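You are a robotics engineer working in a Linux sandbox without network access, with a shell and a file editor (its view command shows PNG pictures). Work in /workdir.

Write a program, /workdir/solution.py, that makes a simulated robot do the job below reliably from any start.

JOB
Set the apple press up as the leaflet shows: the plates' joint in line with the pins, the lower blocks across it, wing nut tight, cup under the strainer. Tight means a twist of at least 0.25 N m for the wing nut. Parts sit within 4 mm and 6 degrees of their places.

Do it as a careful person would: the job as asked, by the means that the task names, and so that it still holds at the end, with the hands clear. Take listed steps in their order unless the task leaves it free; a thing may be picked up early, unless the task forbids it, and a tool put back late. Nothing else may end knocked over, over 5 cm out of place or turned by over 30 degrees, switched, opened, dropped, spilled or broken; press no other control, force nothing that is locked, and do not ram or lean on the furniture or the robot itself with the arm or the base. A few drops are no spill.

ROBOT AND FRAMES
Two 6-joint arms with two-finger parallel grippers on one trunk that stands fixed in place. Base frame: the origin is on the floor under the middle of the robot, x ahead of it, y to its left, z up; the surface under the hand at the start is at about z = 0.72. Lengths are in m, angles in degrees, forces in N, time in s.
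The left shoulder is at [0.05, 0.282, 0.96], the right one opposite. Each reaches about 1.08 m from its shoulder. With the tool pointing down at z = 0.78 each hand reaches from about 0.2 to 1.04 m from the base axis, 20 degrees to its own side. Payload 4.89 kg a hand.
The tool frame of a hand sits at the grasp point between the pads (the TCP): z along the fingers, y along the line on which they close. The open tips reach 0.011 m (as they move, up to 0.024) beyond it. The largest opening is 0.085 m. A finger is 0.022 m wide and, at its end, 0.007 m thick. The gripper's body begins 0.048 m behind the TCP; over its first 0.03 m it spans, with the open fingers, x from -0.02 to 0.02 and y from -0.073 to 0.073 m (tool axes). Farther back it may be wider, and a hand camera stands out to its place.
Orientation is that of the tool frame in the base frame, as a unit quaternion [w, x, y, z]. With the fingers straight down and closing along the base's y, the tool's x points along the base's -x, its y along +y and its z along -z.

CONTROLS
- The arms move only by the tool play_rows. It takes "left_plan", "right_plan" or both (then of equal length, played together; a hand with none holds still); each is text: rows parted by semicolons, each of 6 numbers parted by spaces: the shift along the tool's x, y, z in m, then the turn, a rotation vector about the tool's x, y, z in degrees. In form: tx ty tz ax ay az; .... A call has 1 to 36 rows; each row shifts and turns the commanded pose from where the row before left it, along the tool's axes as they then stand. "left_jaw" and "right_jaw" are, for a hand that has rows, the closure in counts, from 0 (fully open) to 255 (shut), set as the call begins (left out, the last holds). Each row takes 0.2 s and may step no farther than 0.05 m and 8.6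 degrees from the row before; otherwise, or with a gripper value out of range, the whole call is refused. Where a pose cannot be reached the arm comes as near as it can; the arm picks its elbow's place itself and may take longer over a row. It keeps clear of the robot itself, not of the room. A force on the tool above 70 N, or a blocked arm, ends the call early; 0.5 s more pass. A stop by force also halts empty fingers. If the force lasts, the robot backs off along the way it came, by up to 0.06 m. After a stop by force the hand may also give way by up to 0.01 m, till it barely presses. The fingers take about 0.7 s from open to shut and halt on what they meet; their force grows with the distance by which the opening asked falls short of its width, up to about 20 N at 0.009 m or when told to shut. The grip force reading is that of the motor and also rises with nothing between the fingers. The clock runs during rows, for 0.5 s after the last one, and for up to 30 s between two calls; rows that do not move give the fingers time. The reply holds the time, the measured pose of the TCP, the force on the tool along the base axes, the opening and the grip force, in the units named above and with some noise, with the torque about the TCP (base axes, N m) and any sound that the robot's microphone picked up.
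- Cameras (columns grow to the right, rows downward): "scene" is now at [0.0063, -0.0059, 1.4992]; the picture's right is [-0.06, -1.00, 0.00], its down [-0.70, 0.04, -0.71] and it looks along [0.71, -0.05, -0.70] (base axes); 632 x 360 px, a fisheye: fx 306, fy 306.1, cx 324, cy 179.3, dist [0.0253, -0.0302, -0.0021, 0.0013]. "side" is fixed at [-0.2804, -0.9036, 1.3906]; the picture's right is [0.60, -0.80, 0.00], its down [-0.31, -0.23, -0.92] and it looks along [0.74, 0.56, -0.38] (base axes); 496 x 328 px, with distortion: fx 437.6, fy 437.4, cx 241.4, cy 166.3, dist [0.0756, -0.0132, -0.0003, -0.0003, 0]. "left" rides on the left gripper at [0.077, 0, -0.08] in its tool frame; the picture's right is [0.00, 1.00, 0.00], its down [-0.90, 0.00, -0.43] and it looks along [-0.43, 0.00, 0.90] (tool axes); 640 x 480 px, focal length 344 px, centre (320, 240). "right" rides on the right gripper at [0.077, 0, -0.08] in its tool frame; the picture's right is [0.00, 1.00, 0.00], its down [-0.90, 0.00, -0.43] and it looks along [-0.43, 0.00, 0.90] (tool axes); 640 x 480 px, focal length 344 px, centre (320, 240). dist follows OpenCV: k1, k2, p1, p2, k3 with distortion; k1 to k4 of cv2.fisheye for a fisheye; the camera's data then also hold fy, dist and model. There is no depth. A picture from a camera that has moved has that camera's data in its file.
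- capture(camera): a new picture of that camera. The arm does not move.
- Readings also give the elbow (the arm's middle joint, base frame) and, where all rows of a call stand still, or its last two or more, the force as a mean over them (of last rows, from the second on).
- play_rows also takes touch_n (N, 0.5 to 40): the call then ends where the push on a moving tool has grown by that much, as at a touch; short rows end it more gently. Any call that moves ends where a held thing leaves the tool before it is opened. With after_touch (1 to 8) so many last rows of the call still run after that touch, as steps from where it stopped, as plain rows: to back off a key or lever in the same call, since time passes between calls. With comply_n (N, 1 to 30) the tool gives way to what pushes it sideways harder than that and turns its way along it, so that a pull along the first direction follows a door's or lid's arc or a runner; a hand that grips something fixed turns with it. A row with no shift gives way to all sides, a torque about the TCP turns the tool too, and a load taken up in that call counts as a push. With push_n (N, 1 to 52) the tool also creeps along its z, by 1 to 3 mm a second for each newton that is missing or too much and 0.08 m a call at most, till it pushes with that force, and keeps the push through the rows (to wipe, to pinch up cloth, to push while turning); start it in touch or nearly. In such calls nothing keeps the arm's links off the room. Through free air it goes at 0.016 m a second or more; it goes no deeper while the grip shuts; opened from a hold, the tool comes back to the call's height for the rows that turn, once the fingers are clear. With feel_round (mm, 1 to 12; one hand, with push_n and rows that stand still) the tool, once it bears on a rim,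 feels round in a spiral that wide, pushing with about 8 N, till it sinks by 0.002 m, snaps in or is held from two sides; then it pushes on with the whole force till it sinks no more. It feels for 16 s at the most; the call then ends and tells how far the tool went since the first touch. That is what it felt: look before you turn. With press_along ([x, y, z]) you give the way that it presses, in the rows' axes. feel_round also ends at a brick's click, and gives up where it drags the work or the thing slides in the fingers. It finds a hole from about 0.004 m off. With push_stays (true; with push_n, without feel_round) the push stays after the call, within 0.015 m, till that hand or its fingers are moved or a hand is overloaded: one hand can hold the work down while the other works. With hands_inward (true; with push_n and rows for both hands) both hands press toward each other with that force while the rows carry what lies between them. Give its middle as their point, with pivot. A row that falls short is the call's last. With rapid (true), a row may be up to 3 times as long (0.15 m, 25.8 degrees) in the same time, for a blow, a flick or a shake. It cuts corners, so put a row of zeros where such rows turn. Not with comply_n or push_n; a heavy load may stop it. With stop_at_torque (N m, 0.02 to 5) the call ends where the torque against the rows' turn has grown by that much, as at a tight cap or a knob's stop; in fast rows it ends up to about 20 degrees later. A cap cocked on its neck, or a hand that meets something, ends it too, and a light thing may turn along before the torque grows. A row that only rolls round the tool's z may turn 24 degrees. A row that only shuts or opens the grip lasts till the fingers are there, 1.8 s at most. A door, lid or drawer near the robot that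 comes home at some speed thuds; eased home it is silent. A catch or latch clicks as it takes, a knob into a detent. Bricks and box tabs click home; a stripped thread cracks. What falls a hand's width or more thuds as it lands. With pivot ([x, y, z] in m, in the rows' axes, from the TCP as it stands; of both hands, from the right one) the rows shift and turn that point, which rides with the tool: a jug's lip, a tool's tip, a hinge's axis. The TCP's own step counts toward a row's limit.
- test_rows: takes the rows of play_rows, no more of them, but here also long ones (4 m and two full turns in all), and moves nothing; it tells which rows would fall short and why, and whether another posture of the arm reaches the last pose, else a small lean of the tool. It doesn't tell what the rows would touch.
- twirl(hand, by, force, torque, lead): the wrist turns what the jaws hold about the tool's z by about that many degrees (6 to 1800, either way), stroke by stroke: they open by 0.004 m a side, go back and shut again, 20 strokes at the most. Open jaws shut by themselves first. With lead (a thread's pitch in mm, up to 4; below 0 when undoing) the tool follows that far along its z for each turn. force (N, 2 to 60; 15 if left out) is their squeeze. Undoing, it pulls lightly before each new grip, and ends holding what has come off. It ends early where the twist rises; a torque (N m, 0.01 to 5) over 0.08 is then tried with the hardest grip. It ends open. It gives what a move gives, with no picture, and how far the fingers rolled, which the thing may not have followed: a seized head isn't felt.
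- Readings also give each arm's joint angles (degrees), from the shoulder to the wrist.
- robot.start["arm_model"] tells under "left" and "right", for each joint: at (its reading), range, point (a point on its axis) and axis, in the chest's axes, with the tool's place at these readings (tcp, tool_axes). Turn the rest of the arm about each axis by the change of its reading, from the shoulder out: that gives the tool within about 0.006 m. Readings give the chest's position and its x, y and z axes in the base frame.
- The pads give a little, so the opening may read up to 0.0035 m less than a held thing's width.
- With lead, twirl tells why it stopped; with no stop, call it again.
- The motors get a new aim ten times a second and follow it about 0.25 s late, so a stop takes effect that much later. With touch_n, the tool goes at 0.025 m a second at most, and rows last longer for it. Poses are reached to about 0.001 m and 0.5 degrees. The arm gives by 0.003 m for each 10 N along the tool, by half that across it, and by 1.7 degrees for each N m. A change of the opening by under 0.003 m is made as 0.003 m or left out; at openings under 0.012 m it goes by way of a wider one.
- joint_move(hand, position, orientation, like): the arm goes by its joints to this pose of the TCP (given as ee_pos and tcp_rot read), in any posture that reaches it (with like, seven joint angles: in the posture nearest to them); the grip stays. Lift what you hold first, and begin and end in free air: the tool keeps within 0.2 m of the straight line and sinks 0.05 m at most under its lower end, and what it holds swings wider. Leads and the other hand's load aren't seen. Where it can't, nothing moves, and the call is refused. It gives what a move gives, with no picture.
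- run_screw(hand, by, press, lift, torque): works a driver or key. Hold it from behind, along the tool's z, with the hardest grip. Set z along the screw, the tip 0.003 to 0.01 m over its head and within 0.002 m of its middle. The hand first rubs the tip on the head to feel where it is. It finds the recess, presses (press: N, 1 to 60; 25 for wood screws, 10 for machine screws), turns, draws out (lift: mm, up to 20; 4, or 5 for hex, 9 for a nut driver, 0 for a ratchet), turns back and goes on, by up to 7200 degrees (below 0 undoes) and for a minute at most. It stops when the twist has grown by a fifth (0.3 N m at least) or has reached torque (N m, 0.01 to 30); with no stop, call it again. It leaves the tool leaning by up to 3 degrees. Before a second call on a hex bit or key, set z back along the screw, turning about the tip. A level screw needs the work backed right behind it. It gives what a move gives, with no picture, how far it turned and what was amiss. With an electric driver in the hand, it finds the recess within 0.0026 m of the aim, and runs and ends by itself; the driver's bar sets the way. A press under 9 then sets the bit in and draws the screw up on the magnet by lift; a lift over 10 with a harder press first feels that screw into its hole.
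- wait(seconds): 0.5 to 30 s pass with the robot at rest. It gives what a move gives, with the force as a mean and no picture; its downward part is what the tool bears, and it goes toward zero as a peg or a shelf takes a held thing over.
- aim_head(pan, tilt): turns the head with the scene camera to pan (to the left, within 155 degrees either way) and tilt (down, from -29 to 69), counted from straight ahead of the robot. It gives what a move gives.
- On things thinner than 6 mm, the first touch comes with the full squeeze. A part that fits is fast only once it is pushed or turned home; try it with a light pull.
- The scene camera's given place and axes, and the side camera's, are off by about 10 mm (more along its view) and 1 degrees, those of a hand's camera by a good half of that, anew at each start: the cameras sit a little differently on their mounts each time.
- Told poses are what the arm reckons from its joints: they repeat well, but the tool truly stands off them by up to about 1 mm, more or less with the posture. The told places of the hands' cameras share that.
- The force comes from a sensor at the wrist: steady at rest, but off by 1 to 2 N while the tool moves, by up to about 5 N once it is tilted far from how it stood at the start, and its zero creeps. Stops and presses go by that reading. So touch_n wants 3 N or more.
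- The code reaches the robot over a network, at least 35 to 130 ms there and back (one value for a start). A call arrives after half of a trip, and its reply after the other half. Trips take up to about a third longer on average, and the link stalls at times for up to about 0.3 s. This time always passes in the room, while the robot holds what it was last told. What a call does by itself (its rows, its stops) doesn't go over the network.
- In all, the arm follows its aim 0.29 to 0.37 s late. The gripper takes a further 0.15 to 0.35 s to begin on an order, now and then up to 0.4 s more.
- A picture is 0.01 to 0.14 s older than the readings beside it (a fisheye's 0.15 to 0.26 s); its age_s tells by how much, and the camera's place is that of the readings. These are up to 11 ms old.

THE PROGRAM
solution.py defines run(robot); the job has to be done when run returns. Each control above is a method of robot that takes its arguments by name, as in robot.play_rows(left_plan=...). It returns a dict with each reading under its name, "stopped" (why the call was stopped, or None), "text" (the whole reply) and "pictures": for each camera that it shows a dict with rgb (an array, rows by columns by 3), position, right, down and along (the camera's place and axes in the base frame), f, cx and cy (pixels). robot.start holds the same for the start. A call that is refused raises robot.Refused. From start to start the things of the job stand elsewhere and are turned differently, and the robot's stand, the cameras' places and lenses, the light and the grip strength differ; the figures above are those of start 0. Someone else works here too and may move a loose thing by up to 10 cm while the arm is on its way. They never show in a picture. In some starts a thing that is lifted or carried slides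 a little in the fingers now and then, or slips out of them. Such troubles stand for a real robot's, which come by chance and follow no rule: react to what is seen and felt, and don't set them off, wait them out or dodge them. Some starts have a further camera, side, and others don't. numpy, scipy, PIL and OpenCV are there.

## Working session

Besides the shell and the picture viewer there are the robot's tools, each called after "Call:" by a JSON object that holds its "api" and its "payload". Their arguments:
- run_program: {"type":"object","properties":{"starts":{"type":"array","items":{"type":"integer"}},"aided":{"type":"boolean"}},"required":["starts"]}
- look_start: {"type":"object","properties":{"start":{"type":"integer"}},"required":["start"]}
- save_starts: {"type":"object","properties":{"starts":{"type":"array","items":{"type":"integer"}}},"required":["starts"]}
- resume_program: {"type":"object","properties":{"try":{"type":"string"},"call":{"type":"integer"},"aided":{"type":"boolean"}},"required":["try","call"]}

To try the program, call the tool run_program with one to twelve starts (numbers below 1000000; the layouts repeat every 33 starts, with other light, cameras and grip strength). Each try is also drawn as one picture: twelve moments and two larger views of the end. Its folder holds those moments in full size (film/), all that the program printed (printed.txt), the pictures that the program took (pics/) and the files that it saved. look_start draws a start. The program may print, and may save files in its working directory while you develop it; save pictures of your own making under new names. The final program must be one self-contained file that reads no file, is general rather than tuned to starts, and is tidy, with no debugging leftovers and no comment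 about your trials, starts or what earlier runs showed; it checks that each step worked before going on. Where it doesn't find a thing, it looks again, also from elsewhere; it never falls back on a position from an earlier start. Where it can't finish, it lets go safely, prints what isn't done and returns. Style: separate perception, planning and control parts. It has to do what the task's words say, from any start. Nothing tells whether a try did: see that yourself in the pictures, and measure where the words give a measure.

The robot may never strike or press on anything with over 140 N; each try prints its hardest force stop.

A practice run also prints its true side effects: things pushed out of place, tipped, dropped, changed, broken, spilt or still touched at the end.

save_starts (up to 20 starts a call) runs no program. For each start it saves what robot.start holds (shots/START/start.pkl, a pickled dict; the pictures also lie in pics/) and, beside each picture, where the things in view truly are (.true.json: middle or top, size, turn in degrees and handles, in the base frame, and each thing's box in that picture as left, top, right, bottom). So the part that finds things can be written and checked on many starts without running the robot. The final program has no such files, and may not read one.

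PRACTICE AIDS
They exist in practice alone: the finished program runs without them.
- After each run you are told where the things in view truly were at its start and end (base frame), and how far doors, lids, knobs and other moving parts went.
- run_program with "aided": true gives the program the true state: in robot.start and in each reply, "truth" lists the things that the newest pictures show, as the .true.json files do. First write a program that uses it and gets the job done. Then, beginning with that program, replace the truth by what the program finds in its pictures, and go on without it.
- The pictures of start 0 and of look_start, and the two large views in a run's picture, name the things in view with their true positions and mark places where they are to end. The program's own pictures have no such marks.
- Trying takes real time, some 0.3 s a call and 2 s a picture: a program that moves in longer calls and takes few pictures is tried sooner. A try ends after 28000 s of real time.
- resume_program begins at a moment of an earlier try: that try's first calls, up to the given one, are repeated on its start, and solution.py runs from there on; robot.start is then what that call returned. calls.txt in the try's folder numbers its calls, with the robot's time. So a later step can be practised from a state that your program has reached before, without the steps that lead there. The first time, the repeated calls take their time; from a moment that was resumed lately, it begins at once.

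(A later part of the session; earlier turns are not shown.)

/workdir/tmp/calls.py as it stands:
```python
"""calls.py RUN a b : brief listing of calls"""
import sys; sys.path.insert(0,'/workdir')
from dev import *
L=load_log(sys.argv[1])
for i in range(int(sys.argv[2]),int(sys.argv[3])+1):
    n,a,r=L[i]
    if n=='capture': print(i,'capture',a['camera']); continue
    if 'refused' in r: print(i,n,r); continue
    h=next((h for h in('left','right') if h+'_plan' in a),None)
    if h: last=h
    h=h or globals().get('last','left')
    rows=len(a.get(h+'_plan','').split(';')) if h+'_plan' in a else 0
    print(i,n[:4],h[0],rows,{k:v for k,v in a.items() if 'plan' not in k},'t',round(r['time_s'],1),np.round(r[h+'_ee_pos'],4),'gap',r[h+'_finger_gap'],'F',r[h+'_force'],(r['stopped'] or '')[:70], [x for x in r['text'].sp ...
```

Call:
{"api": "run_program", "payload": {"starts": [84,92,95,96,102,106,110,117,119,123]}}

```text
start 84: the program ran to its end; ended at 1022 s after 502 calls; force stops 0; side effects: none; picture: runs/041_start84/film.png
truly, at the start (base frame, m): basket pin middle [0.652, 0.268, 0.757], turned -73.0 degrees; basket pin middle [0.698, 0.282, 0.757], turned -73.0 degrees; half plate middle [0.628, 0.031, 0.736], turned 81.0 degrees; half plate middle [1.043, 0.103, 0.736], turned -102.0 degrees; oak block middle [0.843, -0.439, 0.731], turned 25.0 degrees; oak block middle [0.76, -0.559, 0.731], turned -48.0 degrees; oak block middle [0.939, -0.472, 0.731], turned 109.0 degrees; oak block middle [0.674, -0.374, 0.731], turned -97.0 degrees; iron pressure disc middle [0.776, 0.135, 0.729], turned 33.0 degrees; brass washer middle [0.631, -0.286, 0.724], turned 53.0 degrees; little strainer middle [0.828, -0.314, 0.73], turned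 6.0 degrees; green enamel cup middle [0.922, -0.319, 0.744], turned 3.0 degrees; wing nut middle [0.75, -0.642, 0.735], turned -1.0 degrees; pin holder middle [0.675, 0.275, 0.737], turned 17.0 degrees
truly, at the end (base frame, m): basket pin middle [0.837, 0.031, 0.858], turned -156.0 degrees; basket pin middle [0.837, -0.141, 0.858], turned -27.0 degrees; half plate middle [0.805, -0.055, 0.881], turned 90.0 degrees; half plate middle [0.87, -0.055, 0.881], turned -90.0 degrees; oak block middle [0.838, -0.022, 0.89], turned 0.0 degrees; oak block middle [0.837, -0.088, 0.89], turned 0.0 degrees; oak block middle [0.805, -0.054, 0.912], turned -91.0 degrees; oak block middle [0.87, -0.055, 0.912], turned -90.0 degrees; iron pressure disc middle [0.838, -0.055, 0.932], turned -8.0 degrees; brass washer middle [0.838, -0.056, 0.945], turned 67.0 degrees; little strainer middle [0.838, -0.198, 0.799], turned 51.0 degrees; green enamel cup middle [0.839, -0.196, 0.756], turned 33.0 degrees; wing nut middle [0.837, -0.055, 0.965], turned 27.0 degrees
[345] Trying again: the washer was not in the fingers.
[502] The press is set up.

start 92: the program ran to its end; ended at 958 s after 472 calls; force stops 0; side effects: none; picture: runs/041_start92/film.png
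truly, at the start (base frame, m): basket pin middle [0.703, 0.372, 0.757], turned -82.0 degrees; basket pin middle [0.75, 0.378, 0.757], turned -82.0 degrees; half plate middle [0.916, 0.352, 0.736], turned 35.0 degrees; half plate middle [1.008, 0.148, 0.736], turned -95.0 degrees; oak block middle [0.551, -0.448, 0.731], turned -45.0 degrees; oak block middle [0.932, -0.474, 0.731], turned 82.0 degrees; oak block middle [0.646, -0.232, 0.731], turned 28.0 degrees; oak block middle [0.725, -0.439, 0.731], turned -70.0 degrees; iron pressure disc middle [0.715, 0.245, 0.729], turned -175.0 degrees; brass washer middle [0.672, -0.097, 0.724], turned 127.0 degrees; little strainer middle [0.83, -0.465, 0.73], turned -17.0 degrees; green enamel cup middle [0.926, -0.28, 0.744], turned -148.0 degrees; wing nut middle [0.652, 0.032, 0.735], turned -132.0 degrees
truly, at the end (base frame, m): basket pin middle [0.837, 0.081, 0.858], turned 153.0 degrees; basket pin middle [0.837, -0.091, 0.858], turned -95.0 degrees; half plate middle [0.804, -0.005, 0.881], turned 90.0 degrees; half plate middle [0.869, -0.004, 0.881], turned -91.0 degrees; oak block middle [0.803, -0.004, 0.912], turned 90.0 degrees; oak block middle [0.869, -0.004, 0.912], turned 90.0 degrees; oak block middle [0.837, -0.038, 0.89], turned 0.0 degrees; oak block middle [0.837, 0.028, 0.89], turned 0.0 degrees; iron pressure disc middle [0.837, -0.004, 0.932], turned 143.0 degrees; brass washer middle [0.837, -0.005, 0.945], turned 112.0 degrees; little strainer middle [0.836, -0.148, 0.799], turned 89.0 degrees; green enamel cup middle [0.836, -0.148, 0.756], turned -86.0 degrees; wing nut middle [0.837, -0.005, 0.965], turned 172.0 degrees
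[439] Trying again: the cup was not in the fingers.
[472] The press is set up.

start 95: the program ran to its end; ended at 976 s after 444 calls; force stops 0; side effects: none; picture: runs/041_start95/film.png
truly, at the start (base frame, m): basket pin middle [0.695, 0.336, 0.757], turned -111.0 degrees; basket pin middle [0.739, 0.318, 0.757], turned -111.0 degrees; half plate middle [0.82, 0.112, 0.736], turned -7.0 degrees; half plate middle [0.714, 0.219, 0.736], turned 21.0 degrees; oak block middle [0.789, -0.347, 0.731], turned 76.0 degrees; oak block middle [1.019, -0.578, 0.731], turned -180.0 degrees; oak block middle [0.881, -0.356, 0.731], turned -144.0 degrees; oak block middle [0.796, -0.612, 0.731], turned 159.0 degrees; iron pressure disc middle [0.969, 0.207, 0.729], turned 156.0 degrees; brass washer middle [0.678, -0.559, 0.724], turned -82.0 degrees; little strainer middle [0.816, -0.453, 0.73], turned 171.0 degrees; green enamel cup middle [0.635, -0.227, 0.744], turned -12.0 degrees; wing nut middle [0.913, -0.481, 0.735], turned -133.0 degrees
truly, at the end (base frame, m): basket pin middle [0.837, -0.141, 0.858], turned -129.0 degrees; basket pin middle [0.837, 0.031, 0.858], turned 139.0 degrees; half plate middle [0.87, -0.056, 0.881], turned -90.0 degrees; half plate middle [0.804, -0.055, 0.881], turned 92.0 degrees; oak block middle [0.871, -0.054, 0.912], turned 90.0 degrees; oak block middle [0.837, -0.022, 0.89], turned 180.0 degrees; oak block middle [0.804, -0.054, 0.912], turned -89.0 degrees; oak block middle [0.837, -0.087, 0.89], turned 180.0 degrees; iron pressure disc middle [0.838, -0.055, 0.932], turned 127.0 degrees; brass washer middle [0.838, -0.055, 0.945], turned -7.0 degrees; little strainer middle [0.837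, -0.198, 0.799], turned -144.0 degrees; green enamel cup middle [0.838, -0.196, 0.756], turned 3.0 degrees; wing nut middle [0.837, -0.055, 0.965], turned -151.0 degrees
[202] Trying again: the part has slipped out of the fingers.
[444] The press is set up.

start 96: the program ran to its end; ended at 1049 s after 495 calls; force stops 0; side effects: none; picture: runs/041_start96/film.png
truly, at the start (base frame, m): basket pin middle [0.661, 0.392, 0.757], turned -99.0 degrees; basket pin middle [0.708, 0.385, 0.757], turned -99.0 degrees; half plate middle [0.784, 0.261, 0.736], turned 15.0 degrees; half plate middle [0.922, 0.372, 0.736], turned 168.0 degrees; oak block middle [0.862, -0.544, 0.731], turned 164.0 degrees; oak block middle [0.608, -0.452, 0.731], turned 178.0 degrees; oak block middle [0.945, -0.395, 0.731], turned 148.0 degrees; oak block middle [0.663, -0.236, 0.731], turned 98.0 degrees; iron pressure disc middle [1.012, 0.159, 0.729], turned -18.0 degrees; brass washer middle [0.592, -0.29, 0.724], turned -19.0 degrees; little strainer middle [0.573, -0.133, 0.73], turned 4.0 degrees; green enamel cup middle [0.808, -0.283, 0.744], turned 115.0 degrees; wing nut middle [0.595, -0.029, 0.735], turned 34.0 degrees
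truly, at the end (base frame, m): basket pin middle [0.787, -0.041, 0.858], turned -169.0 degrees; basket pin middle [0.787, 0.13, 0.858], turned -172.0 degrees; half plate middle [0.755, 0.045, 0.881], turned 90.0 degrees; half plate middle [0.82, 0.045, 0.881], turned -90.0 degrees; oak block middle [0.788, 0.013, 0.89], turned 180.0 degrees; oak block middle [0.787, 0.078, 0.89], turned -180.0 degrees; oak block middle [0.755, 0.045, 0.912], turned -90.0 degrees; oak block middle [0.82, 0.044, 0.912], turned 90.0 degrees; iron pressure disc middle [0.786, 0.045, 0.932], turned -2.0 degrees; brass washer middle [0.787, 0.045, 0.945], turned -4.0 degrees; little strainer middle [0.788, -0.098, 0.799], turned 61.0 degrees; green enamel cup middle [0.788, -0.099, 0.756], turned 144.0 degrees; wing nut middle [0.787, 0.045, 0.965], turned -15.0 degrees
[421] Trying again: the part has slipped out of the fingers.
[483] Adjusting the cup [ 3.9 -1.2 -0.1] [-0.   0.2  0.1]
[495] The press is set up.

start 102: the program ran to its end; ended at 1807 s after 694 calls; force stops 0; side effects: none; picture: runs/041_start102/film.png
truly, at the start (base frame, m): basket pin middle [0.78, 0.241, 0.757], turned -83.0 degrees; basket pin middle [0.828, 0.247, 0.757], turned -83.0 degrees; half plate middle [0.785, 0.165, 0.736], turned 2.0 degrees; half plate middle [0.612, 0.07, 0.736], turned -74.0 degrees; oak block middle [0.555, -0.407, 0.731], turned 105.0 degrees; oak block middle [0.931, -0.555, 0.731], turned 128.0 degrees; oak block middle [0.885, -0.3, 0.731], turned 6.0 degrees; oak block middle [0.746, -0.376, 0.731], turned -113.0 degrees; iron pressure disc middle [0.989, 0.399, 0.729], turned -6.0 degrees; brass washer middle [0.668, -0.069, 0.724],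 turned -120.0 degrees; little strainer middle [0.822, -0.417, 0.73], turned 21.0 degrees; green enamel cup middle [0.645, -0.165, 0.744], turned 176.0 degrees; wing nut middle [0.632, -0.341, 0.735], turned 47.0 degrees
truly, at the end (base frame, m): basket pin middle [0.837, 0.081, 0.858], turned 174.0 degrees; basket pin middle [0.837, -0.091, 0.858], turned -82.0 degrees; half plate middle [0.806, -0.005, 0.881], turned 90.0 degrees; half plate middle [0.87, -0.006, 0.881], turned -90.0 degrees; oak block middle [0.804, -0.005, 0.912], turned -90.0 degrees; oak block middle [0.837, -0.038, 0.89], turned -180.0 degrees; oak block middle [0.837, 0.028, 0.89], turned 0.0 degrees; oak block middle [0.869, -0.005, 0.912], turned -89.0 degrees; iron pressure disc middle [0.837, -0.006, 0.932], turned -37.0 degrees; brass washer middle [0.837, -0.006, 0.945], turned -143.0 degrees; little strainer middle [0.836, -0.148, 0.799], turned 58.0 degrees; green enamel cup middle [0.838, -0.148, 0.756], turned -169.0 degrees; wing nut middle [0.837, -0.005, 0.965], turned 31.0 degrees
[70] Trying again: the part has slipped out of the fingers.
[94] Trying again: the part has slipped out of the fingers.
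[261] Trying again: the part has slipped out of the fingers.
[468] Trying again: the strainer was not in the fingers.
[487] Trying again: the part has slipped out of the fingers.
[509] Trying again: the strainer was not in the fingers.
[531] Trying again: the strainer was not in the fingers.
[543] Dragging strainer [356. -16.  19.] [ 127. -127.   -0.]
[564] Dragging strainer [434. -30.  20.] [-127.  128.    0.]
[597] Trying again: the part has slipped out of the fingers.
[644] Trying again: the strainer has not stayed where it was put.
[694] The press is set up.

start 106: the program ran to its end; ended at 956 s after 470 calls; force stops 0; side effects: none; picture: runs/041_start106/film.png
truly, at the start (base frame, m): basket pin middle [0.777, 0.281, 0.757], turned -73.0 degrees; basket pin middle [0.822, 0.295, 0.757], turned -73.0 degrees; half plate middle [0.988, -0.01, 0.736], turned 133.0 degrees; half plate middle [0.813, 0.163, 0.736], turned -109.0 degrees; oak block middle [0.687, -0.5, 0.731], turned -118.0 degrees; oak block middle [0.626, -0.624, 0.731], turned -161.0 degrees; oak block middle [0.546, -0.18, 0.731], turned 149.0 degrees; oak block middle [0.982, -0.459, 0.731], turned -20.0 degrees; iron pressure disc middle [0.597, 0.155, 0.729], turned -176.0 degrees; brass washer middle [0.851, -0.299, 0.724], turned 92.0 degrees; little strainer middle [0.769, -0.575, 0.73], turned 30.0 degrees; green enamel cup middle [0.704, -0.336, 0.744], turned 132.0 degrees; wing nut middle [0.597, -0.455, 0.735], turned 90.0 degrees
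truly, at the end (base frame, m): basket pin middle [0.787, 0.031, 0.858], turned 171.0 degrees; basket pin middle [0.787, -0.141, 0.858], turned -69.0 degrees; half plate middle [0.82, -0.054, 0.881], turned -90.0 degrees; half plate middle [0.755, -0.055, 0.881], turned 90.0 degrees; oak block middle [0.821, -0.054, 0.912], turned -90.0 degrees; oak block middle [0.754, -0.055, 0.912], turned -90.0 degrees; oak block middle [0.788, -0.021, 0.89], turned 180.0 degrees; oak block middle [0.787, -0.086, 0.89], turned 0.0 degrees; iron pressure disc middle [0.787, -0.055, 0.932], turned 113.0 degrees; brass washer middle [0.788, -0.055, 0.945], turned 62.0 degrees; little strainer middle [0.788, -0.196, 0.799], turned 90.0 degrees; green enamel cup middle [0.788, -0.198, 0.756], turned 177.0 degrees; wing nut middle [0.787, -0.055, 0.965], turned -163.0 degrees
[470] The press is set up.

start 110: the program ran to its end; ended at 1097 s after 509 calls; force stops 0; side effects: none; picture: runs/041_start110/film.png
truly, at the start (base frame, m): basket pin middle [0.732, 0.165, 0.757], turned -69.0 degrees; basket pin middle [0.777, 0.182, 0.757], turned -69.0 degrees; half plate middle [0.57, -0.135, 0.736], turned 62.0 degrees; half plate middle [1.053, 0.044, 0.736], turned -136.0 degrees; oak block middle [0.755, -0.627, 0.731], turned -173.0 degrees; oak block middle [0.58, -0.61, 0.731], turned -36.0 degrees; oak block middle [0.847, -0.56, 0.731], turned 3.0 degrees; oak block middle [0.613, -0.338, 0.731], turned 177.0 degrees; iron pressure disc middle [0.887, 0.313, 0.729], turned -151.0 degrees; brass washer middle [0.913, -0.359, 0.724], turned -145.0 degrees; little strainer middle [0.893, -0.486, 0.73], turned -5.0 degrees; green enamel cup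 middle [0.762, -0.376, 0.744], turned -19.0 degrees; wing nut middle [0.631, -0.391, 0.735], turned 1.0 degrees
truly, at the end (base frame, m): basket pin middle [0.787, -0.019, 0.858], turned -172.0 degrees; basket pin middle [0.787, -0.191, 0.858], turned 8.0 degrees; half plate middle [0.756, -0.105, 0.881], turned 90.0 degrees; half plate middle [0.82, -0.105, 0.881], turned -90.0 degrees; oak block middle [0.755, -0.104, 0.912], turned -90.0 degrees; oak block middle [0.821, -0.105, 0.912], turned 90.0 degrees; oak block middle [0.787, -0.072, 0.89], turned 0.0 degrees; oak block middle [0.787, -0.139, 0.89], turned -180.0 degrees; iron pressure disc middle [0.787, -0.106, 0.932], turned 179.0 degrees; brass washer middle [0.788, -0.105, 0.945], turned -112.0 degrees; little strainer middle [0.787, -0.249, 0.799], turned 43.0 degrees; green enamel cup middle [0.788, -0.247, 0.756], turned 11.0 degrees; wing nut middle [0.787, -0.105, 0.965], turned 23.0 degrees
[72] Trying again: the part has slipped out of the fingers.
[193] Trying again: the part has slipped out of the fingers.
[509] The press is set up.

start 117: the program ran to its end; ended at 1045 s after 486 calls; force stops 0; side effects: none; picture: runs/041_start117/film.png
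truly, at the start (base frame, m): basket pin middle [0.652, 0.268, 0.757], turned -73.0 degrees; basket pin middle [0.698, 0.282, 0.757], turned -73.0 degrees; half plate middle [0.628, 0.031, 0.736], turned 81.0 degrees; half plate middle [1.043, 0.103, 0.736], turned -102.0 degrees; oak block middle [0.843, -0.439, 0.731], turned 25.0 degrees; oak block middle [0.76, -0.559, 0.731], turned -48.0 degrees; oak block middle [0.939, -0.471, 0.731], turned 109.0 degrees; oak block middle [0.674, -0.374, 0.731], turned -97.0 degrees; iron pressure disc middle [0.776, 0.136, 0.729], turned 33.0 degrees; brass washer middle [0.631, -0.286, 0.724], turned 53.0 degrees; little strainer middle [0.828, -0.314, 0.73], turned 6.0 degrees; green enamel cup middle [0.922, -0.319, 0.744], turned 3.0 degrees; wing nut middle [0.75, -0.642, 0.735], turned -1.0 degrees
truly, at the end (base frame, m): basket pin middle [0.837, -0.14, 0.858], turned -9.0 degrees; basket pin middle [0.837, 0.031, 0.858], turned -173.0 degrees; half plate middle [0.805, -0.055, 0.881], turned 90.0 degrees; half plate middle [0.869, -0.055, 0.881], turned -90.0 degrees; oak block middle [0.836, -0.088, 0.89], turned 0.0 degrees; oak block middle [0.837, -0.022, 0.89], turned 0.0 degrees; oak block middle [0.804, -0.055, 0.912], turned -90.0 degrees; oak block middle [0.87, -0.055, 0.912], turned -90.0 degrees; iron pressure disc middle [0.837, -0.055, 0.932], turned -7.0 degrees; brass washer middle [0.837, -0.055, 0.945], turned 52.0 degrees; little strainer middle [0.837, -0.198, 0.799], turned 50.0 degrees; green enamel cup middle [0.838, -0.197, 0.756], turned 34.0 degrees; wing nut middle [0.837, -0.055, 0.965], turned 29.0 degrees
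[302] Trying again: the part has slipped out of the fingers.
[486] The press is set up.

start 119: the program ran to its end; ended at 1096 s after 492 calls; force stops 0; side effects: none; picture: runs/041_start119/film.png
truly, at the start (base frame, m): basket pin middle [0.544, 0.547, 0.757], turned -114.0 degrees; basket pin middle [0.588, 0.528, 0.757], turned -114.0 degrees; half plate middle [0.939, 0.393, 0.736], turned 40.0 degrees; half plate middle [0.779, 0.483, 0.736], turned 115.0 degrees; oak block middle [0.526, -0.01, 0.731], turned 25.0 degrees; oak block middle [0.698, -0.204, 0.731], turned -124.0 degrees; oak block middle [0.555, 0.099, 0.731], turned -94.0 degrees; oak block middle [0.782, -0.007, 0.731], turned -108.0 degrees; iron pressure disc middle [0.92, 0.538, 0.729], turned -15.0 degrees; brass washer middle [0.898, 0.238, 0.724], turned -118.0 degrees; little strainer middle [0.92, -0.021, 0.73], turned 76.0 degrees; green enamel cup middle [0.82, -0.164, 0.744], turned 73.0 degrees; wing nut middle [0.643, -0.024, 0.735], turned -95.0 degrees; pin holder middle [0.566, 0.537, 0.737], turned -24.0 degrees
truly, at the end (base frame, m): basket pin middle [0.737, 0.331, 0.858], turned 130.0 degrees; basket pin middle [0.737, 0.159, 0.858], turned 170.0 degrees; half plate middle [0.705, 0.246, 0.881], turned 90.0 degrees; half plate middle [0.769, 0.246, 0.881], turned -90.0 degrees; oak block middle [0.738, 0.212, 0.89], turned 0.0 degrees; oak block middle [0.705, 0.245, 0.912], turned -90.0 degrees; oak block middle [0.769, 0.245, 0.912], turned 91.0 degrees; oak block middle [0.737, 0.278, 0.89], turned 0.0 degrees; iron pressure disc middle [0.738, 0.246, 0.932], turned -60.0 degrees; brass washer middle [0.737, 0.245, 0.945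], turned -172.0 degrees; little strainer middle [0.737, 0.102, 0.799], turned 150.0 degrees; green enamel cup middle [0.738, 0.104, 0.756], turned 88.0 degrees; wing nut middle [0.737, 0.245, 0.965], turned -1.0 degrees
[207] Trying again: the part has slipped out of the fingers.
[331] Trying again: the part has slipped out of the fingers.
[492] The press is set up.

start 123: the program ran to its end; ended at 993 s after 479 calls; force stops 0; side effects: none; picture: runs/041_start123/film.png
truly, at the start (base frame, m): basket pin middle [0.83, 0.383, 0.757], turned -82.0 degrees; basket pin middle [0.878, 0.39, 0.757], turned -82.0 degrees; half plate middle [1.039, 0.166, 0.736], turned 140.0 degrees; half plate middle [0.619, 0.27, 0.736], turned -106.0 degrees; oak block middle [0.884, -0.34, 0.731], turned -120.0 degrees; oak block middle [0.631, -0.202, 0.731], turned -120.0 degrees; oak block middle [0.817, -0.475, 0.731], turned 83.0 degrees; oak block middle [0.671, -0.387, 0.731], turned 124.0 degrees; iron pressure disc middle [0.922, 0.482, 0.729], turned 8.0 degrees; brass washer middle [0.652, -0.073, 0.724], turned 33.0 degrees; little strainer middle [0.747, -0.324, 0.73], turned 85.0 degrees; green enamel cup middle [0.649, 0.046, 0.744], turned 82.0 degrees; wing nut middle [0.764, -0.186, 0.735], turned 33.0 degrees; pin holder middle [0.854, 0.386, 0.737], turned 8.0 degrees
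truly, at the end (base frame, m): basket pin middle [0.837, 0.181, 0.858], turned 172.0 degrees; basket pin middle [0.837, 0.009, 0.858], turned -151.0 degrees; half plate middle [0.871, 0.095, 0.881], turned -90.0 degrees; half plate middle [0.805, 0.095, 0.881], turned 90.0 degrees; oak block middle [0.804, 0.095, 0.912], turned -90.0 degrees; oak block middle [0.838, 0.062, 0.89], turned -180.0 degrees; oak block middle [0.87, 0.095, 0.912], turned 91.0 degrees; oak block middle [0.838, 0.128, 0.89], turned -179.0 degrees; iron pressure disc middle [0.838, 0.095, 0.932], turned -52.0 degrees; brass washer middle [0.837, 0.094, 0.945], turned 35.0 degrees; little strainer middle [0.837, -0.048, 0.799], turned 130.0 degrees; green enamel cup middle [0.839, -0.048, 0.756], turned 97.0 degrees; wing nut middle [0.837, 0.095, 0.965], turned 34.0 degrees
[200] Trying again: the block was not in the fingers.
[479] The press is set up.
```

```bash
cd /workdir; awk -F'[][]' '$2>=455' runs/041_start102/debug.txt | grep -v anchor | cut -c1-190
```

```text
[456] wrench 2159 (np.float64(2183.9987163153437), True) of 2250
[458] plan right the strainer 1.3 lean 0  [413. -14.  -1.] [ -0.   0. 106.]
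[468] Trying again: the strainer was not in the fingers.
[474] search strainer False [471, 474] [360. -61.  -0.] [-0. -0. 90.]
[474] plan right the strainer 1.34 lean 0  [360. -61.  -0.] [ -0.  -0. 105.]
[484] let go 0.0 [268. -24.  98.] [161. -79.   0.]
[487] Trying again: the part has slipped out of the fingers.
[499]    examine [354. -68.  21.] [ 127. -127.   -0.] [496, 499] [355. -68.  20.] [ 127. -127.   -0.]
[499] search strainer True [490, 493, 496, 499] [355. -68.  20.] [ 127. -127.   -0.]
[499] plan right the strainer on a free spot 5.88 lean 136 cramped [355. -68.  20.] [-127. -127.    0.]
[509] Trying again: the strainer was not in the fingers.
[521]    examine [355. -43.  21.] [-127.  127.    0.] [518, 521] [356. -43.  20.] [-127.  127.    0.]
[521] search strainer True [512, 515, 518, 521] [356. -43.  20.] [-127.  127.    0.]
[521] plan right the strainer on a free spot 7.08 lean 136 cramped [356. -43.  20.] [-127. -127.   -0.]
[531] Trying again: the strainer was not in the fingers.
[543]    examine [355. -17.  21.] [-127.  127.    0.] [540, 543] [356. -16.  19.] [ 127. -127.   -0.]
[543] search strainer True [534, 537, 540, 543] [356. -16.  19.] [ 127. -127.   -0.]
[543] Dragging strainer [356. -16.  19.] [ 127. -127.   -0.]
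[564]    examine [433. -31.  21.] [-127.  127.    0.] [561, 564] [434. -30.  20.] [-127.  128.    0.]
[564] search strainer True [555, 558, 561, 564] [434. -30.  20.] [-127.  128.    0.]
[564] Dragging strainer [434. -30.  20.] [-127.  128.    0.]
[585]    examine [471. -38.  21.] [ 127. -127.    0.] [582, 585] [472. -37.  20.] [-127.  128.    0.]
[585] search strainer True [576, 579, 582, 585] [472. -37.  20.] [-127.  128.    0.]
[585] plan right the strainer on a free spot 8.29 lean 136 cramped [472. -37.  20.] [-143. -109.   -0.]
[594] let go 0.0308 [468. -49.  64.] [-86. 112.  35.]
[597] Trying again: the part has slipped out of the fingers.
[609]    examine [474. -20.  21.] [ 127. -127.    0.] [606, 609] [475. -20.  20.] [-127.  128.    0.]
[609] search strainer True [600, 603, 606, 609] [475. -20.  20.] [-127.  128.    0.]
[609] plan right the strainer on a free spot 8.29 lean 136 cramped [475. -20.  20.] [-143. -109.   -0.]
[621]    held 1 False 0.74 [ 1.1  0.2 -0.2] [ 0.  -1.3  0. ]
[628]    lower the strainer on a free spot True [-0.1  0.5 -1.8]
[644]    examine [  14. -215.   -0.] [ 0.  0. 90.] [641, 644] [  13. -216.   -1.] [-0.  0. 90.]
[644] search strainer True [635, 638, 641, 644] [  13. -216.   -1.] [-0.  0. 90.]
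[644] Trying again: the strainer has not stayed where it was put.
[644] plan right the strainer 3.64 lean 0  [  13. -216.   -1.] [  0.   0. 150.]
[656]    held 1 False 0.73 [ 0.7  0.  -0. ] [ 0.  -0.3  0. ]
[663]    lower the strainer True [-0.3  0.1 -1.3]
[667]    sits 0.86 [-1.   0.1 -0.2] [ 0.  -0.   0.1] miss 0.25
[667] plan right the cup 1.29 lean 40  [ 160. -191.    0.] [  0.  -0. 120.]
[679]    held 1 False 0.64 [0.8 0.3 0.2] [ 0.  -1.2  0. ]
[687]    lower the cup True [ 0.7 -0.4 -0.3]
[691]    sits 0.62 [ 0.4 -0.8 -0.1] [ 0.  0. -0.] miss 0.23
[694] The press is set up.
[694] wall 1874 cpu 465
```

```bash
cd /workdir; python tmp/calls.py 041_start102 460 469 | cut -c1-200; python tmp/calls.py 041_start102 478 488 | cut -c1-200; python tmp/calls.py 041_start102 501 510 | cut -c1-200; python tmp/calls.py 041_start102 523 532 | cut -c1-200
```

```text
460 wait l 0 {'seconds': 0.5} t 1041.2 [0.367  0.59   1.1098] gap 0.0851 F [0.0, 0.6, 0.0]  []
461 capture right
462 play r 1 {} t 1042.5 [ 0.8213 -0.4158  0.8007] gap 0.0557 F [0.4, 0.7, 0.9]  []
463 wait r 0 {'seconds': 0.5} t 1043.5 [ 0.8214 -0.4158  0.8008] gap 0.0557 F [0.5, 0.3, 0.9]  []
464 play r 1 {} t 1044.5 [ 0.8222 -0.4172  0.7956] gap 0.0557 F [-0.1, 0.5, 1.0]  []
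465 play r 11 {'touch_n': 5.0} t 1047.5 [ 0.8226 -0.4172  0.7562] gap 0.0557 F [-0.4, 0.5, 1.6]  []
466 play r 3 {'right_jaw': 255} t 1049.7 [ 0.8226 -0.4172  0.7561] gap 0.0 F [-0.2, 0.3, 1.3]  []
467 play r 2 {'right_jaw': 87} t 1051.6 [ 0.8226 -0.4172  0.7561] gap 0.0563 F [0.0, 0.4, 1.5]  []
468 play r 4 {} t 1053.2 [ 0.8221 -0.4173  0.8268] gap 0.0563 F [-0.4, 0.3, 0.4]  []
469 play r 24 {'right_jaw': 0} t 1059.6 [ 0.8336 -0.5639  1.1099] gap 0.0851 F [1.3, 1.1, 2.2]  []
478 play r 1 {} t 1078.2 [ 0.7761 -0.3638  0.8017] gap 0.0563 F [-0.2, 0.1, 1.1]  []
479 wait r 0 {'seconds': 0.5} t 1079.3 [ 0.7761 -0.364   0.8017] gap 0.0563 F [-0.3, 0.3, 1.3]  []
480 play r 1 {} t 1080.3 [ 0.7762 -0.3644  0.7963] gap 0.0563 F [-0.1, 0.3, 1.0]  []
481 play r 11 {'touch_n': 5.0} t 1083.2 [ 0.7764 -0.3643  0.7571] gap 0.0563 F [0.2, 0.0, 1.3]  []
482 play r 3 {'right_jaw': 255} t 1085.8 [ 0.7763 -0.3643  0.7573] gap 0.0429 F [0.1, 0.2, 1.2]  []
483 play r 3 {} t 1087.2 [ 0.776  -0.3641  0.7971] gap 0.0429 F [0.0, 0.6, 0.8]  []
484 play r 15 {} t 1089.5 [ 0.813  -0.2728  0.8189] gap 0.0 F [-0.2, 0.2, 1.0] stopped in row 8 (right hand): the held thing left the tool; the comma []
485 wait r 0 {'seconds': 0.5} t 1090.6 [ 0.8127 -0.2721  0.8189] gap 0.0 F [-0.1, 0.4, 0.6]  []
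486 play r 2 {'right_jaw': 234} t 1092.0 [ 0.8126 -0.273   0.8191] gap 0.0079 F [-0.2, 0.3, 0.9]  []
487 play r 3 {'touch_n': 8} t 1093.6 [ 0.8127 -0.2733  0.8413] gap 0.0079 F [-0.4, 0.2, 0.3]  []
488 play r 25 {'right_jaw': 0} t 1099.7 [ 0.7638 -0.3538  1.0401] gap 0.0851 F [0.9, 1.3, 1.7]  []
501 wait l 0 {'seconds': 0.5} t 1157.5 [0.3671 0.59   1.1097] gap 0.0851 F [-1.2, -0.3, 0.4]  []
502 capture right
503 play r 1 {} t 1165.8 [ 0.7148 -0.3588  0.7871] gap 0.0504 F [1.9, 0.7, 3.0]  []
504 wait r 0 {'seconds': 0.5} t 1166.8 [ 0.7146 -0.359   0.7872] gap 0.0504 F [1.6, 0.7, 2.9]  []
505 play r 1 {} t 1167.8 [ 0.7194 -0.3592  0.7825] gap 0.0504 F [2.1, 0.6, 3.0]  []
506 play r 14 {'touch_n': 5.0} t 1171.4 [ 0.7556 -0.3594  0.7455] gap 0.0504 F [1.5, 0.7, 2.6]  []
507 play r 3 {'right_jaw': 255} t 1173.3 [ 0.7554 -0.3592  0.7454] gap 0.0 F [1.8, 1.0, 2.7]  []
508 play r 2 {'right_jaw': 105} t 1175.3 [ 0.7554 -0.3592  0.7454] gap 0.0504 F [1.7, 1.0, 2.8]  []
509 play r 5 {} t 1177.1 [ 0.6923 -0.3593  0.8107] gap 0.0504 F [2.2, 0.9, 2.5]  []
510 play r 27 {'right_jaw': 0} t 1183.5 [ 0.6243 -0.2833  1.1101] gap 0.0851 F [-0.4, 0.2, -0.8]  []
523 wait l 0 {'seconds': 0.5} t 1248.3 [0.367  0.59   1.1098] gap 0.0851 F [-0.9, 0.3, 0.7]  []
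524 capture right
525 play r 1 {} t 1255.6 [ 0.7411 -0.3597  0.787 ] gap 0.0504 F [2.0, 0.6, 2.9]  []
526 wait r 0 {'seconds': 0.5} t 1256.7 [ 0.7408 -0.3594  0.7879] gap 0.0504 F [2.0, 0.9, 2.5]  []
527 play r 1 {} t 1257.6 [ 0.7455 -0.36    0.7823] gap 0.0504 F [2.0, 0.5, 2.9]  []
528 play r 14 {'touch_n': 5.0} t 1261.2 [ 0.7816 -0.3602  0.7451] gap 0.0504 F [1.8, 0.9, 2.9]  []
529 play r 3 {'right_jaw': 255} t 1263.5 [ 0.7812 -0.3602  0.7449] gap 0.0 F [2.2, 0.6, 2.8]  []
530 play r 2 {'right_jaw': 105} t 1265.3 [ 0.7813 -0.3603  0.745 ] gap 0.0495 F [2.5, 0.6, 2.7]  []
531 play r 5 {} t 1267.1 [ 0.7182 -0.3596  0.8105] gap 0.0495 F [2.3, 0.7, 2.1]  []
532 play r 16 {'right_jaw': 0} t 1271.3 [ 0.7634 -0.2831  1.11  ] gap 0.0851 F [-0.5, 0.2, 0.3]  []
```

```bash
cd /workdir && ls && ls src && wc -l src/* && grep -n "def righting_holds" -A60 src/*.py | head -120
```

```text
__pycache__
ba.py
build.py
dev.py
lib0.py
lib1.py
mv.py
pics
recorder.py
runs
shots
solution.py
src
start0
tmp
a_geometry.py
b_models.py
c_edges.py
d_search.py
e_scene.py
f_reach.py
g_plans.py
h_control.py
i_scout.py
j_handling.py
k_job.py
   257 src/a_geometry.py
   123 src/b_models.py
   205 src/c_edges.py
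   154 src/d_search.py
   417 src/e_scene.py
   218 src/f_reach.py
   611 src/g_plans.py
   159 src/h_control.py
   192 src/i_scout.py
   245 src/j_handling.py
    98 src/k_job.py
  2679 total
src/g_plans.py:128:def righting_holds(part):
src/g_plans.py-129-    """The holds for a part that lies so that none of its usual ones is open; else None."""
src/g_plans.py-130-    kind = part.kind
src/g_plans.py-131-    if kind in ("nut", "strainer", "cup") and lean_of(part.at) > 120:
src/g_plans.py-132-        height = corners_of(SHAPES[kind])[:, 2].max()
src/g_plans.py-133-        width, across, low = (WING_SPAN, 90, 0.004) if kind == "nut" else (WIDTHS[kind], 0, max(height - 0.032, 0.0015))
src/g_plans.py-134-        holds = [hold_from_above(width, (0, 0, low), across + yaw, pitch, 0.002, cramped=True)
src/g_plans.py-135-                 for yaw in (0, 180) for pitch in range(-44, 65, 4)]
src/g_plans.py-136-        flip = pose((0, 0, height), (180, 0, 0))
src/g_plans.py-137-        return [replace(hold, tool=flip @ hold.tool, contact=carry(flip, hold.contact)) for hold in holds]
src/g_plans.py-138-    if kind == "nut" and lean_of(part.at) > 60:
src/g_plans.py-139-        return [hold_from_above(WING_SPAN, (0, 0, 0.004), bearing(part.at[2, :2]), pitch, 0.006, cramped=True)
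src/g_plans.py-140-                for pitch in range(-60, 61, 5)]
src/g_plans.py-141-    return None
src/g_plans.py-142-
src/g_plans.py-143-
src/g_plans.py-144-def lying_pin_holds(cramped):
src/g_plans.py-145-    """The holds on a pin that lies with its x axis down: by its head, and in a cramped place by its shaft too."""
src/g_plans.py-146-    def hold(x, z, pitch, cost, middle=0.058, width=WIDTHS["pin"]):
src/g_plans.py-147-        return Hold(tip_pose((x, 0, z), 0, pitch, width), np.array([0, 0, middle]), cost, width, cramped)
src/g_plans.py-148-
src/g_plans.py-149-    holds = [hold(x, z, pitch, (pitch / 32) ** 2)
src/g_plans.py-150-             for x, z, pitch in ((-0.002, 0.052, 42), (-0.001, 0.0525, 52), (0.0005, 0.054, 62))]
src/g_plans.py-151-    if not cramped:
src/g_plans.py-152-        return holds
src/g_plans.py-153-    places = [(0.0048, 0.058, 0, WIDTHS["pin"]), (0.002, 0.058, 0.56, WIDTHS["pin"]),
src/g_plans.py-154-              (0.0046, 0.034, 1.5, SHAFT_WIDTH), (0.0033, 0.018, 2.5, SHAFT_WIDTH)]
src/g_plans.py-155-    more = [hold(x - 0.011 * abs(np.sin(np.radians(lean))), middle + along + 0.006 * np.clip(lean / 30, -1, 1),
src/g_plans.py-156-                 85 + lean, cost + (lean / 32) ** 2 + 50 * abs(along), middle, width)
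src/g_plans.py-157-            for x, middle, cost, width in places for lean in range(-56, 57, 8) for along in (-0.006, 0, 0.006)]
src/g_plans.py-158-    return holds + more + [replace(hold, tool=hold.tool @ upright(yaw=180)) for hold in more]
src/g_plans.py-159-
src/g_plans.py-160-
src/g_plans.py-161-@cache
src/g_plans.py-162-def holds_of(kind, cramped=False):
src/g_plans.py-163-    """The ways to hold a kind of part, but for those that follow from its symmetry.
src/g_plans.py-164-
src/g_plans.py-165-    The set for cramped places is finer, leans farther, and comes down with a narrower opening.
src/g_plans.py-166-    """
src/g_plans.py-167-    width = WIDTHS[kind]
src/g_plans.py-168-
src/g_plans.py-169-    def hold(x, y, lowest, yaw, pitch, lead=0.007, cost=0.0):
src/g_plans.py-170-        return hold_from_above(width, (x, y, lowest), yaw, pitch, lead, cost, cramped)
src/g_plans.py-171-
src/g_plans.py-172-    pitches = range(-60, 61, 6) if cramped else (-25, -12, 0, 10, 20, 30, 40, 48)
src/g_plans.py-173-    heights = GRIP_HEIGHTS[kind] if cramped or kind in ("pin", "cup") else GRIP_HEIGHTS[kind][:1]
src/g_plans.py-174-    yaws = (0, 5, 10) if cramped else (0,)
src/g_plans.py-175-    if kind == "pin":
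src/g_plans.py-176-        return [hold(0, 0, z, yaw, pitch, cost=120 * (z - heights[0]))
src/g_plans.py-177-                for z in heights for yaw in yaws for pitch in pitches] + lying_pin_holds(cramped)
src/g_plans.py-178-    if kind == "plate":
src/g_plans.py-179-        return [hold(0, KNOB_OFFSET, z, yaw + step, pitch, 0.005)
src/g_plans.py-180-                for z in heights for yaw in yaws for step in range(0, 360, 15) for pitch in (*pitches, 55)]
src/g_plans.py-181-    if kind == "block":
src/g_plans.py-182-        return [hold(x, 0, z, 0, pitch, 0, 0.6 * (x / 0.03) ** 2)
src/g_plans.py-183-                for z in heights for x in np.arange(-0.033, 0.034, 0.0055) for pitch in (*pitches, 55)
src/g_plans.py-184-                if abs(x - 0.008 * np.tan(np.radians(pitch))) < 0.0345]
src/g_plans.py-185-    if kind == "cup":
src/g_plans.py-186-        pitches = (*pitches, *range(68, 125, 8)) if cramped else (*pitches[2:], 56)
src/g_plans.py-187-        return [hold(0, 0, z, yaw, pitch, 0.009, -0.5 * (pitch / 32) ** 2)
src/g_plans.py-188-                for z in heights for yaw in yaws for pitch in pitches]
```

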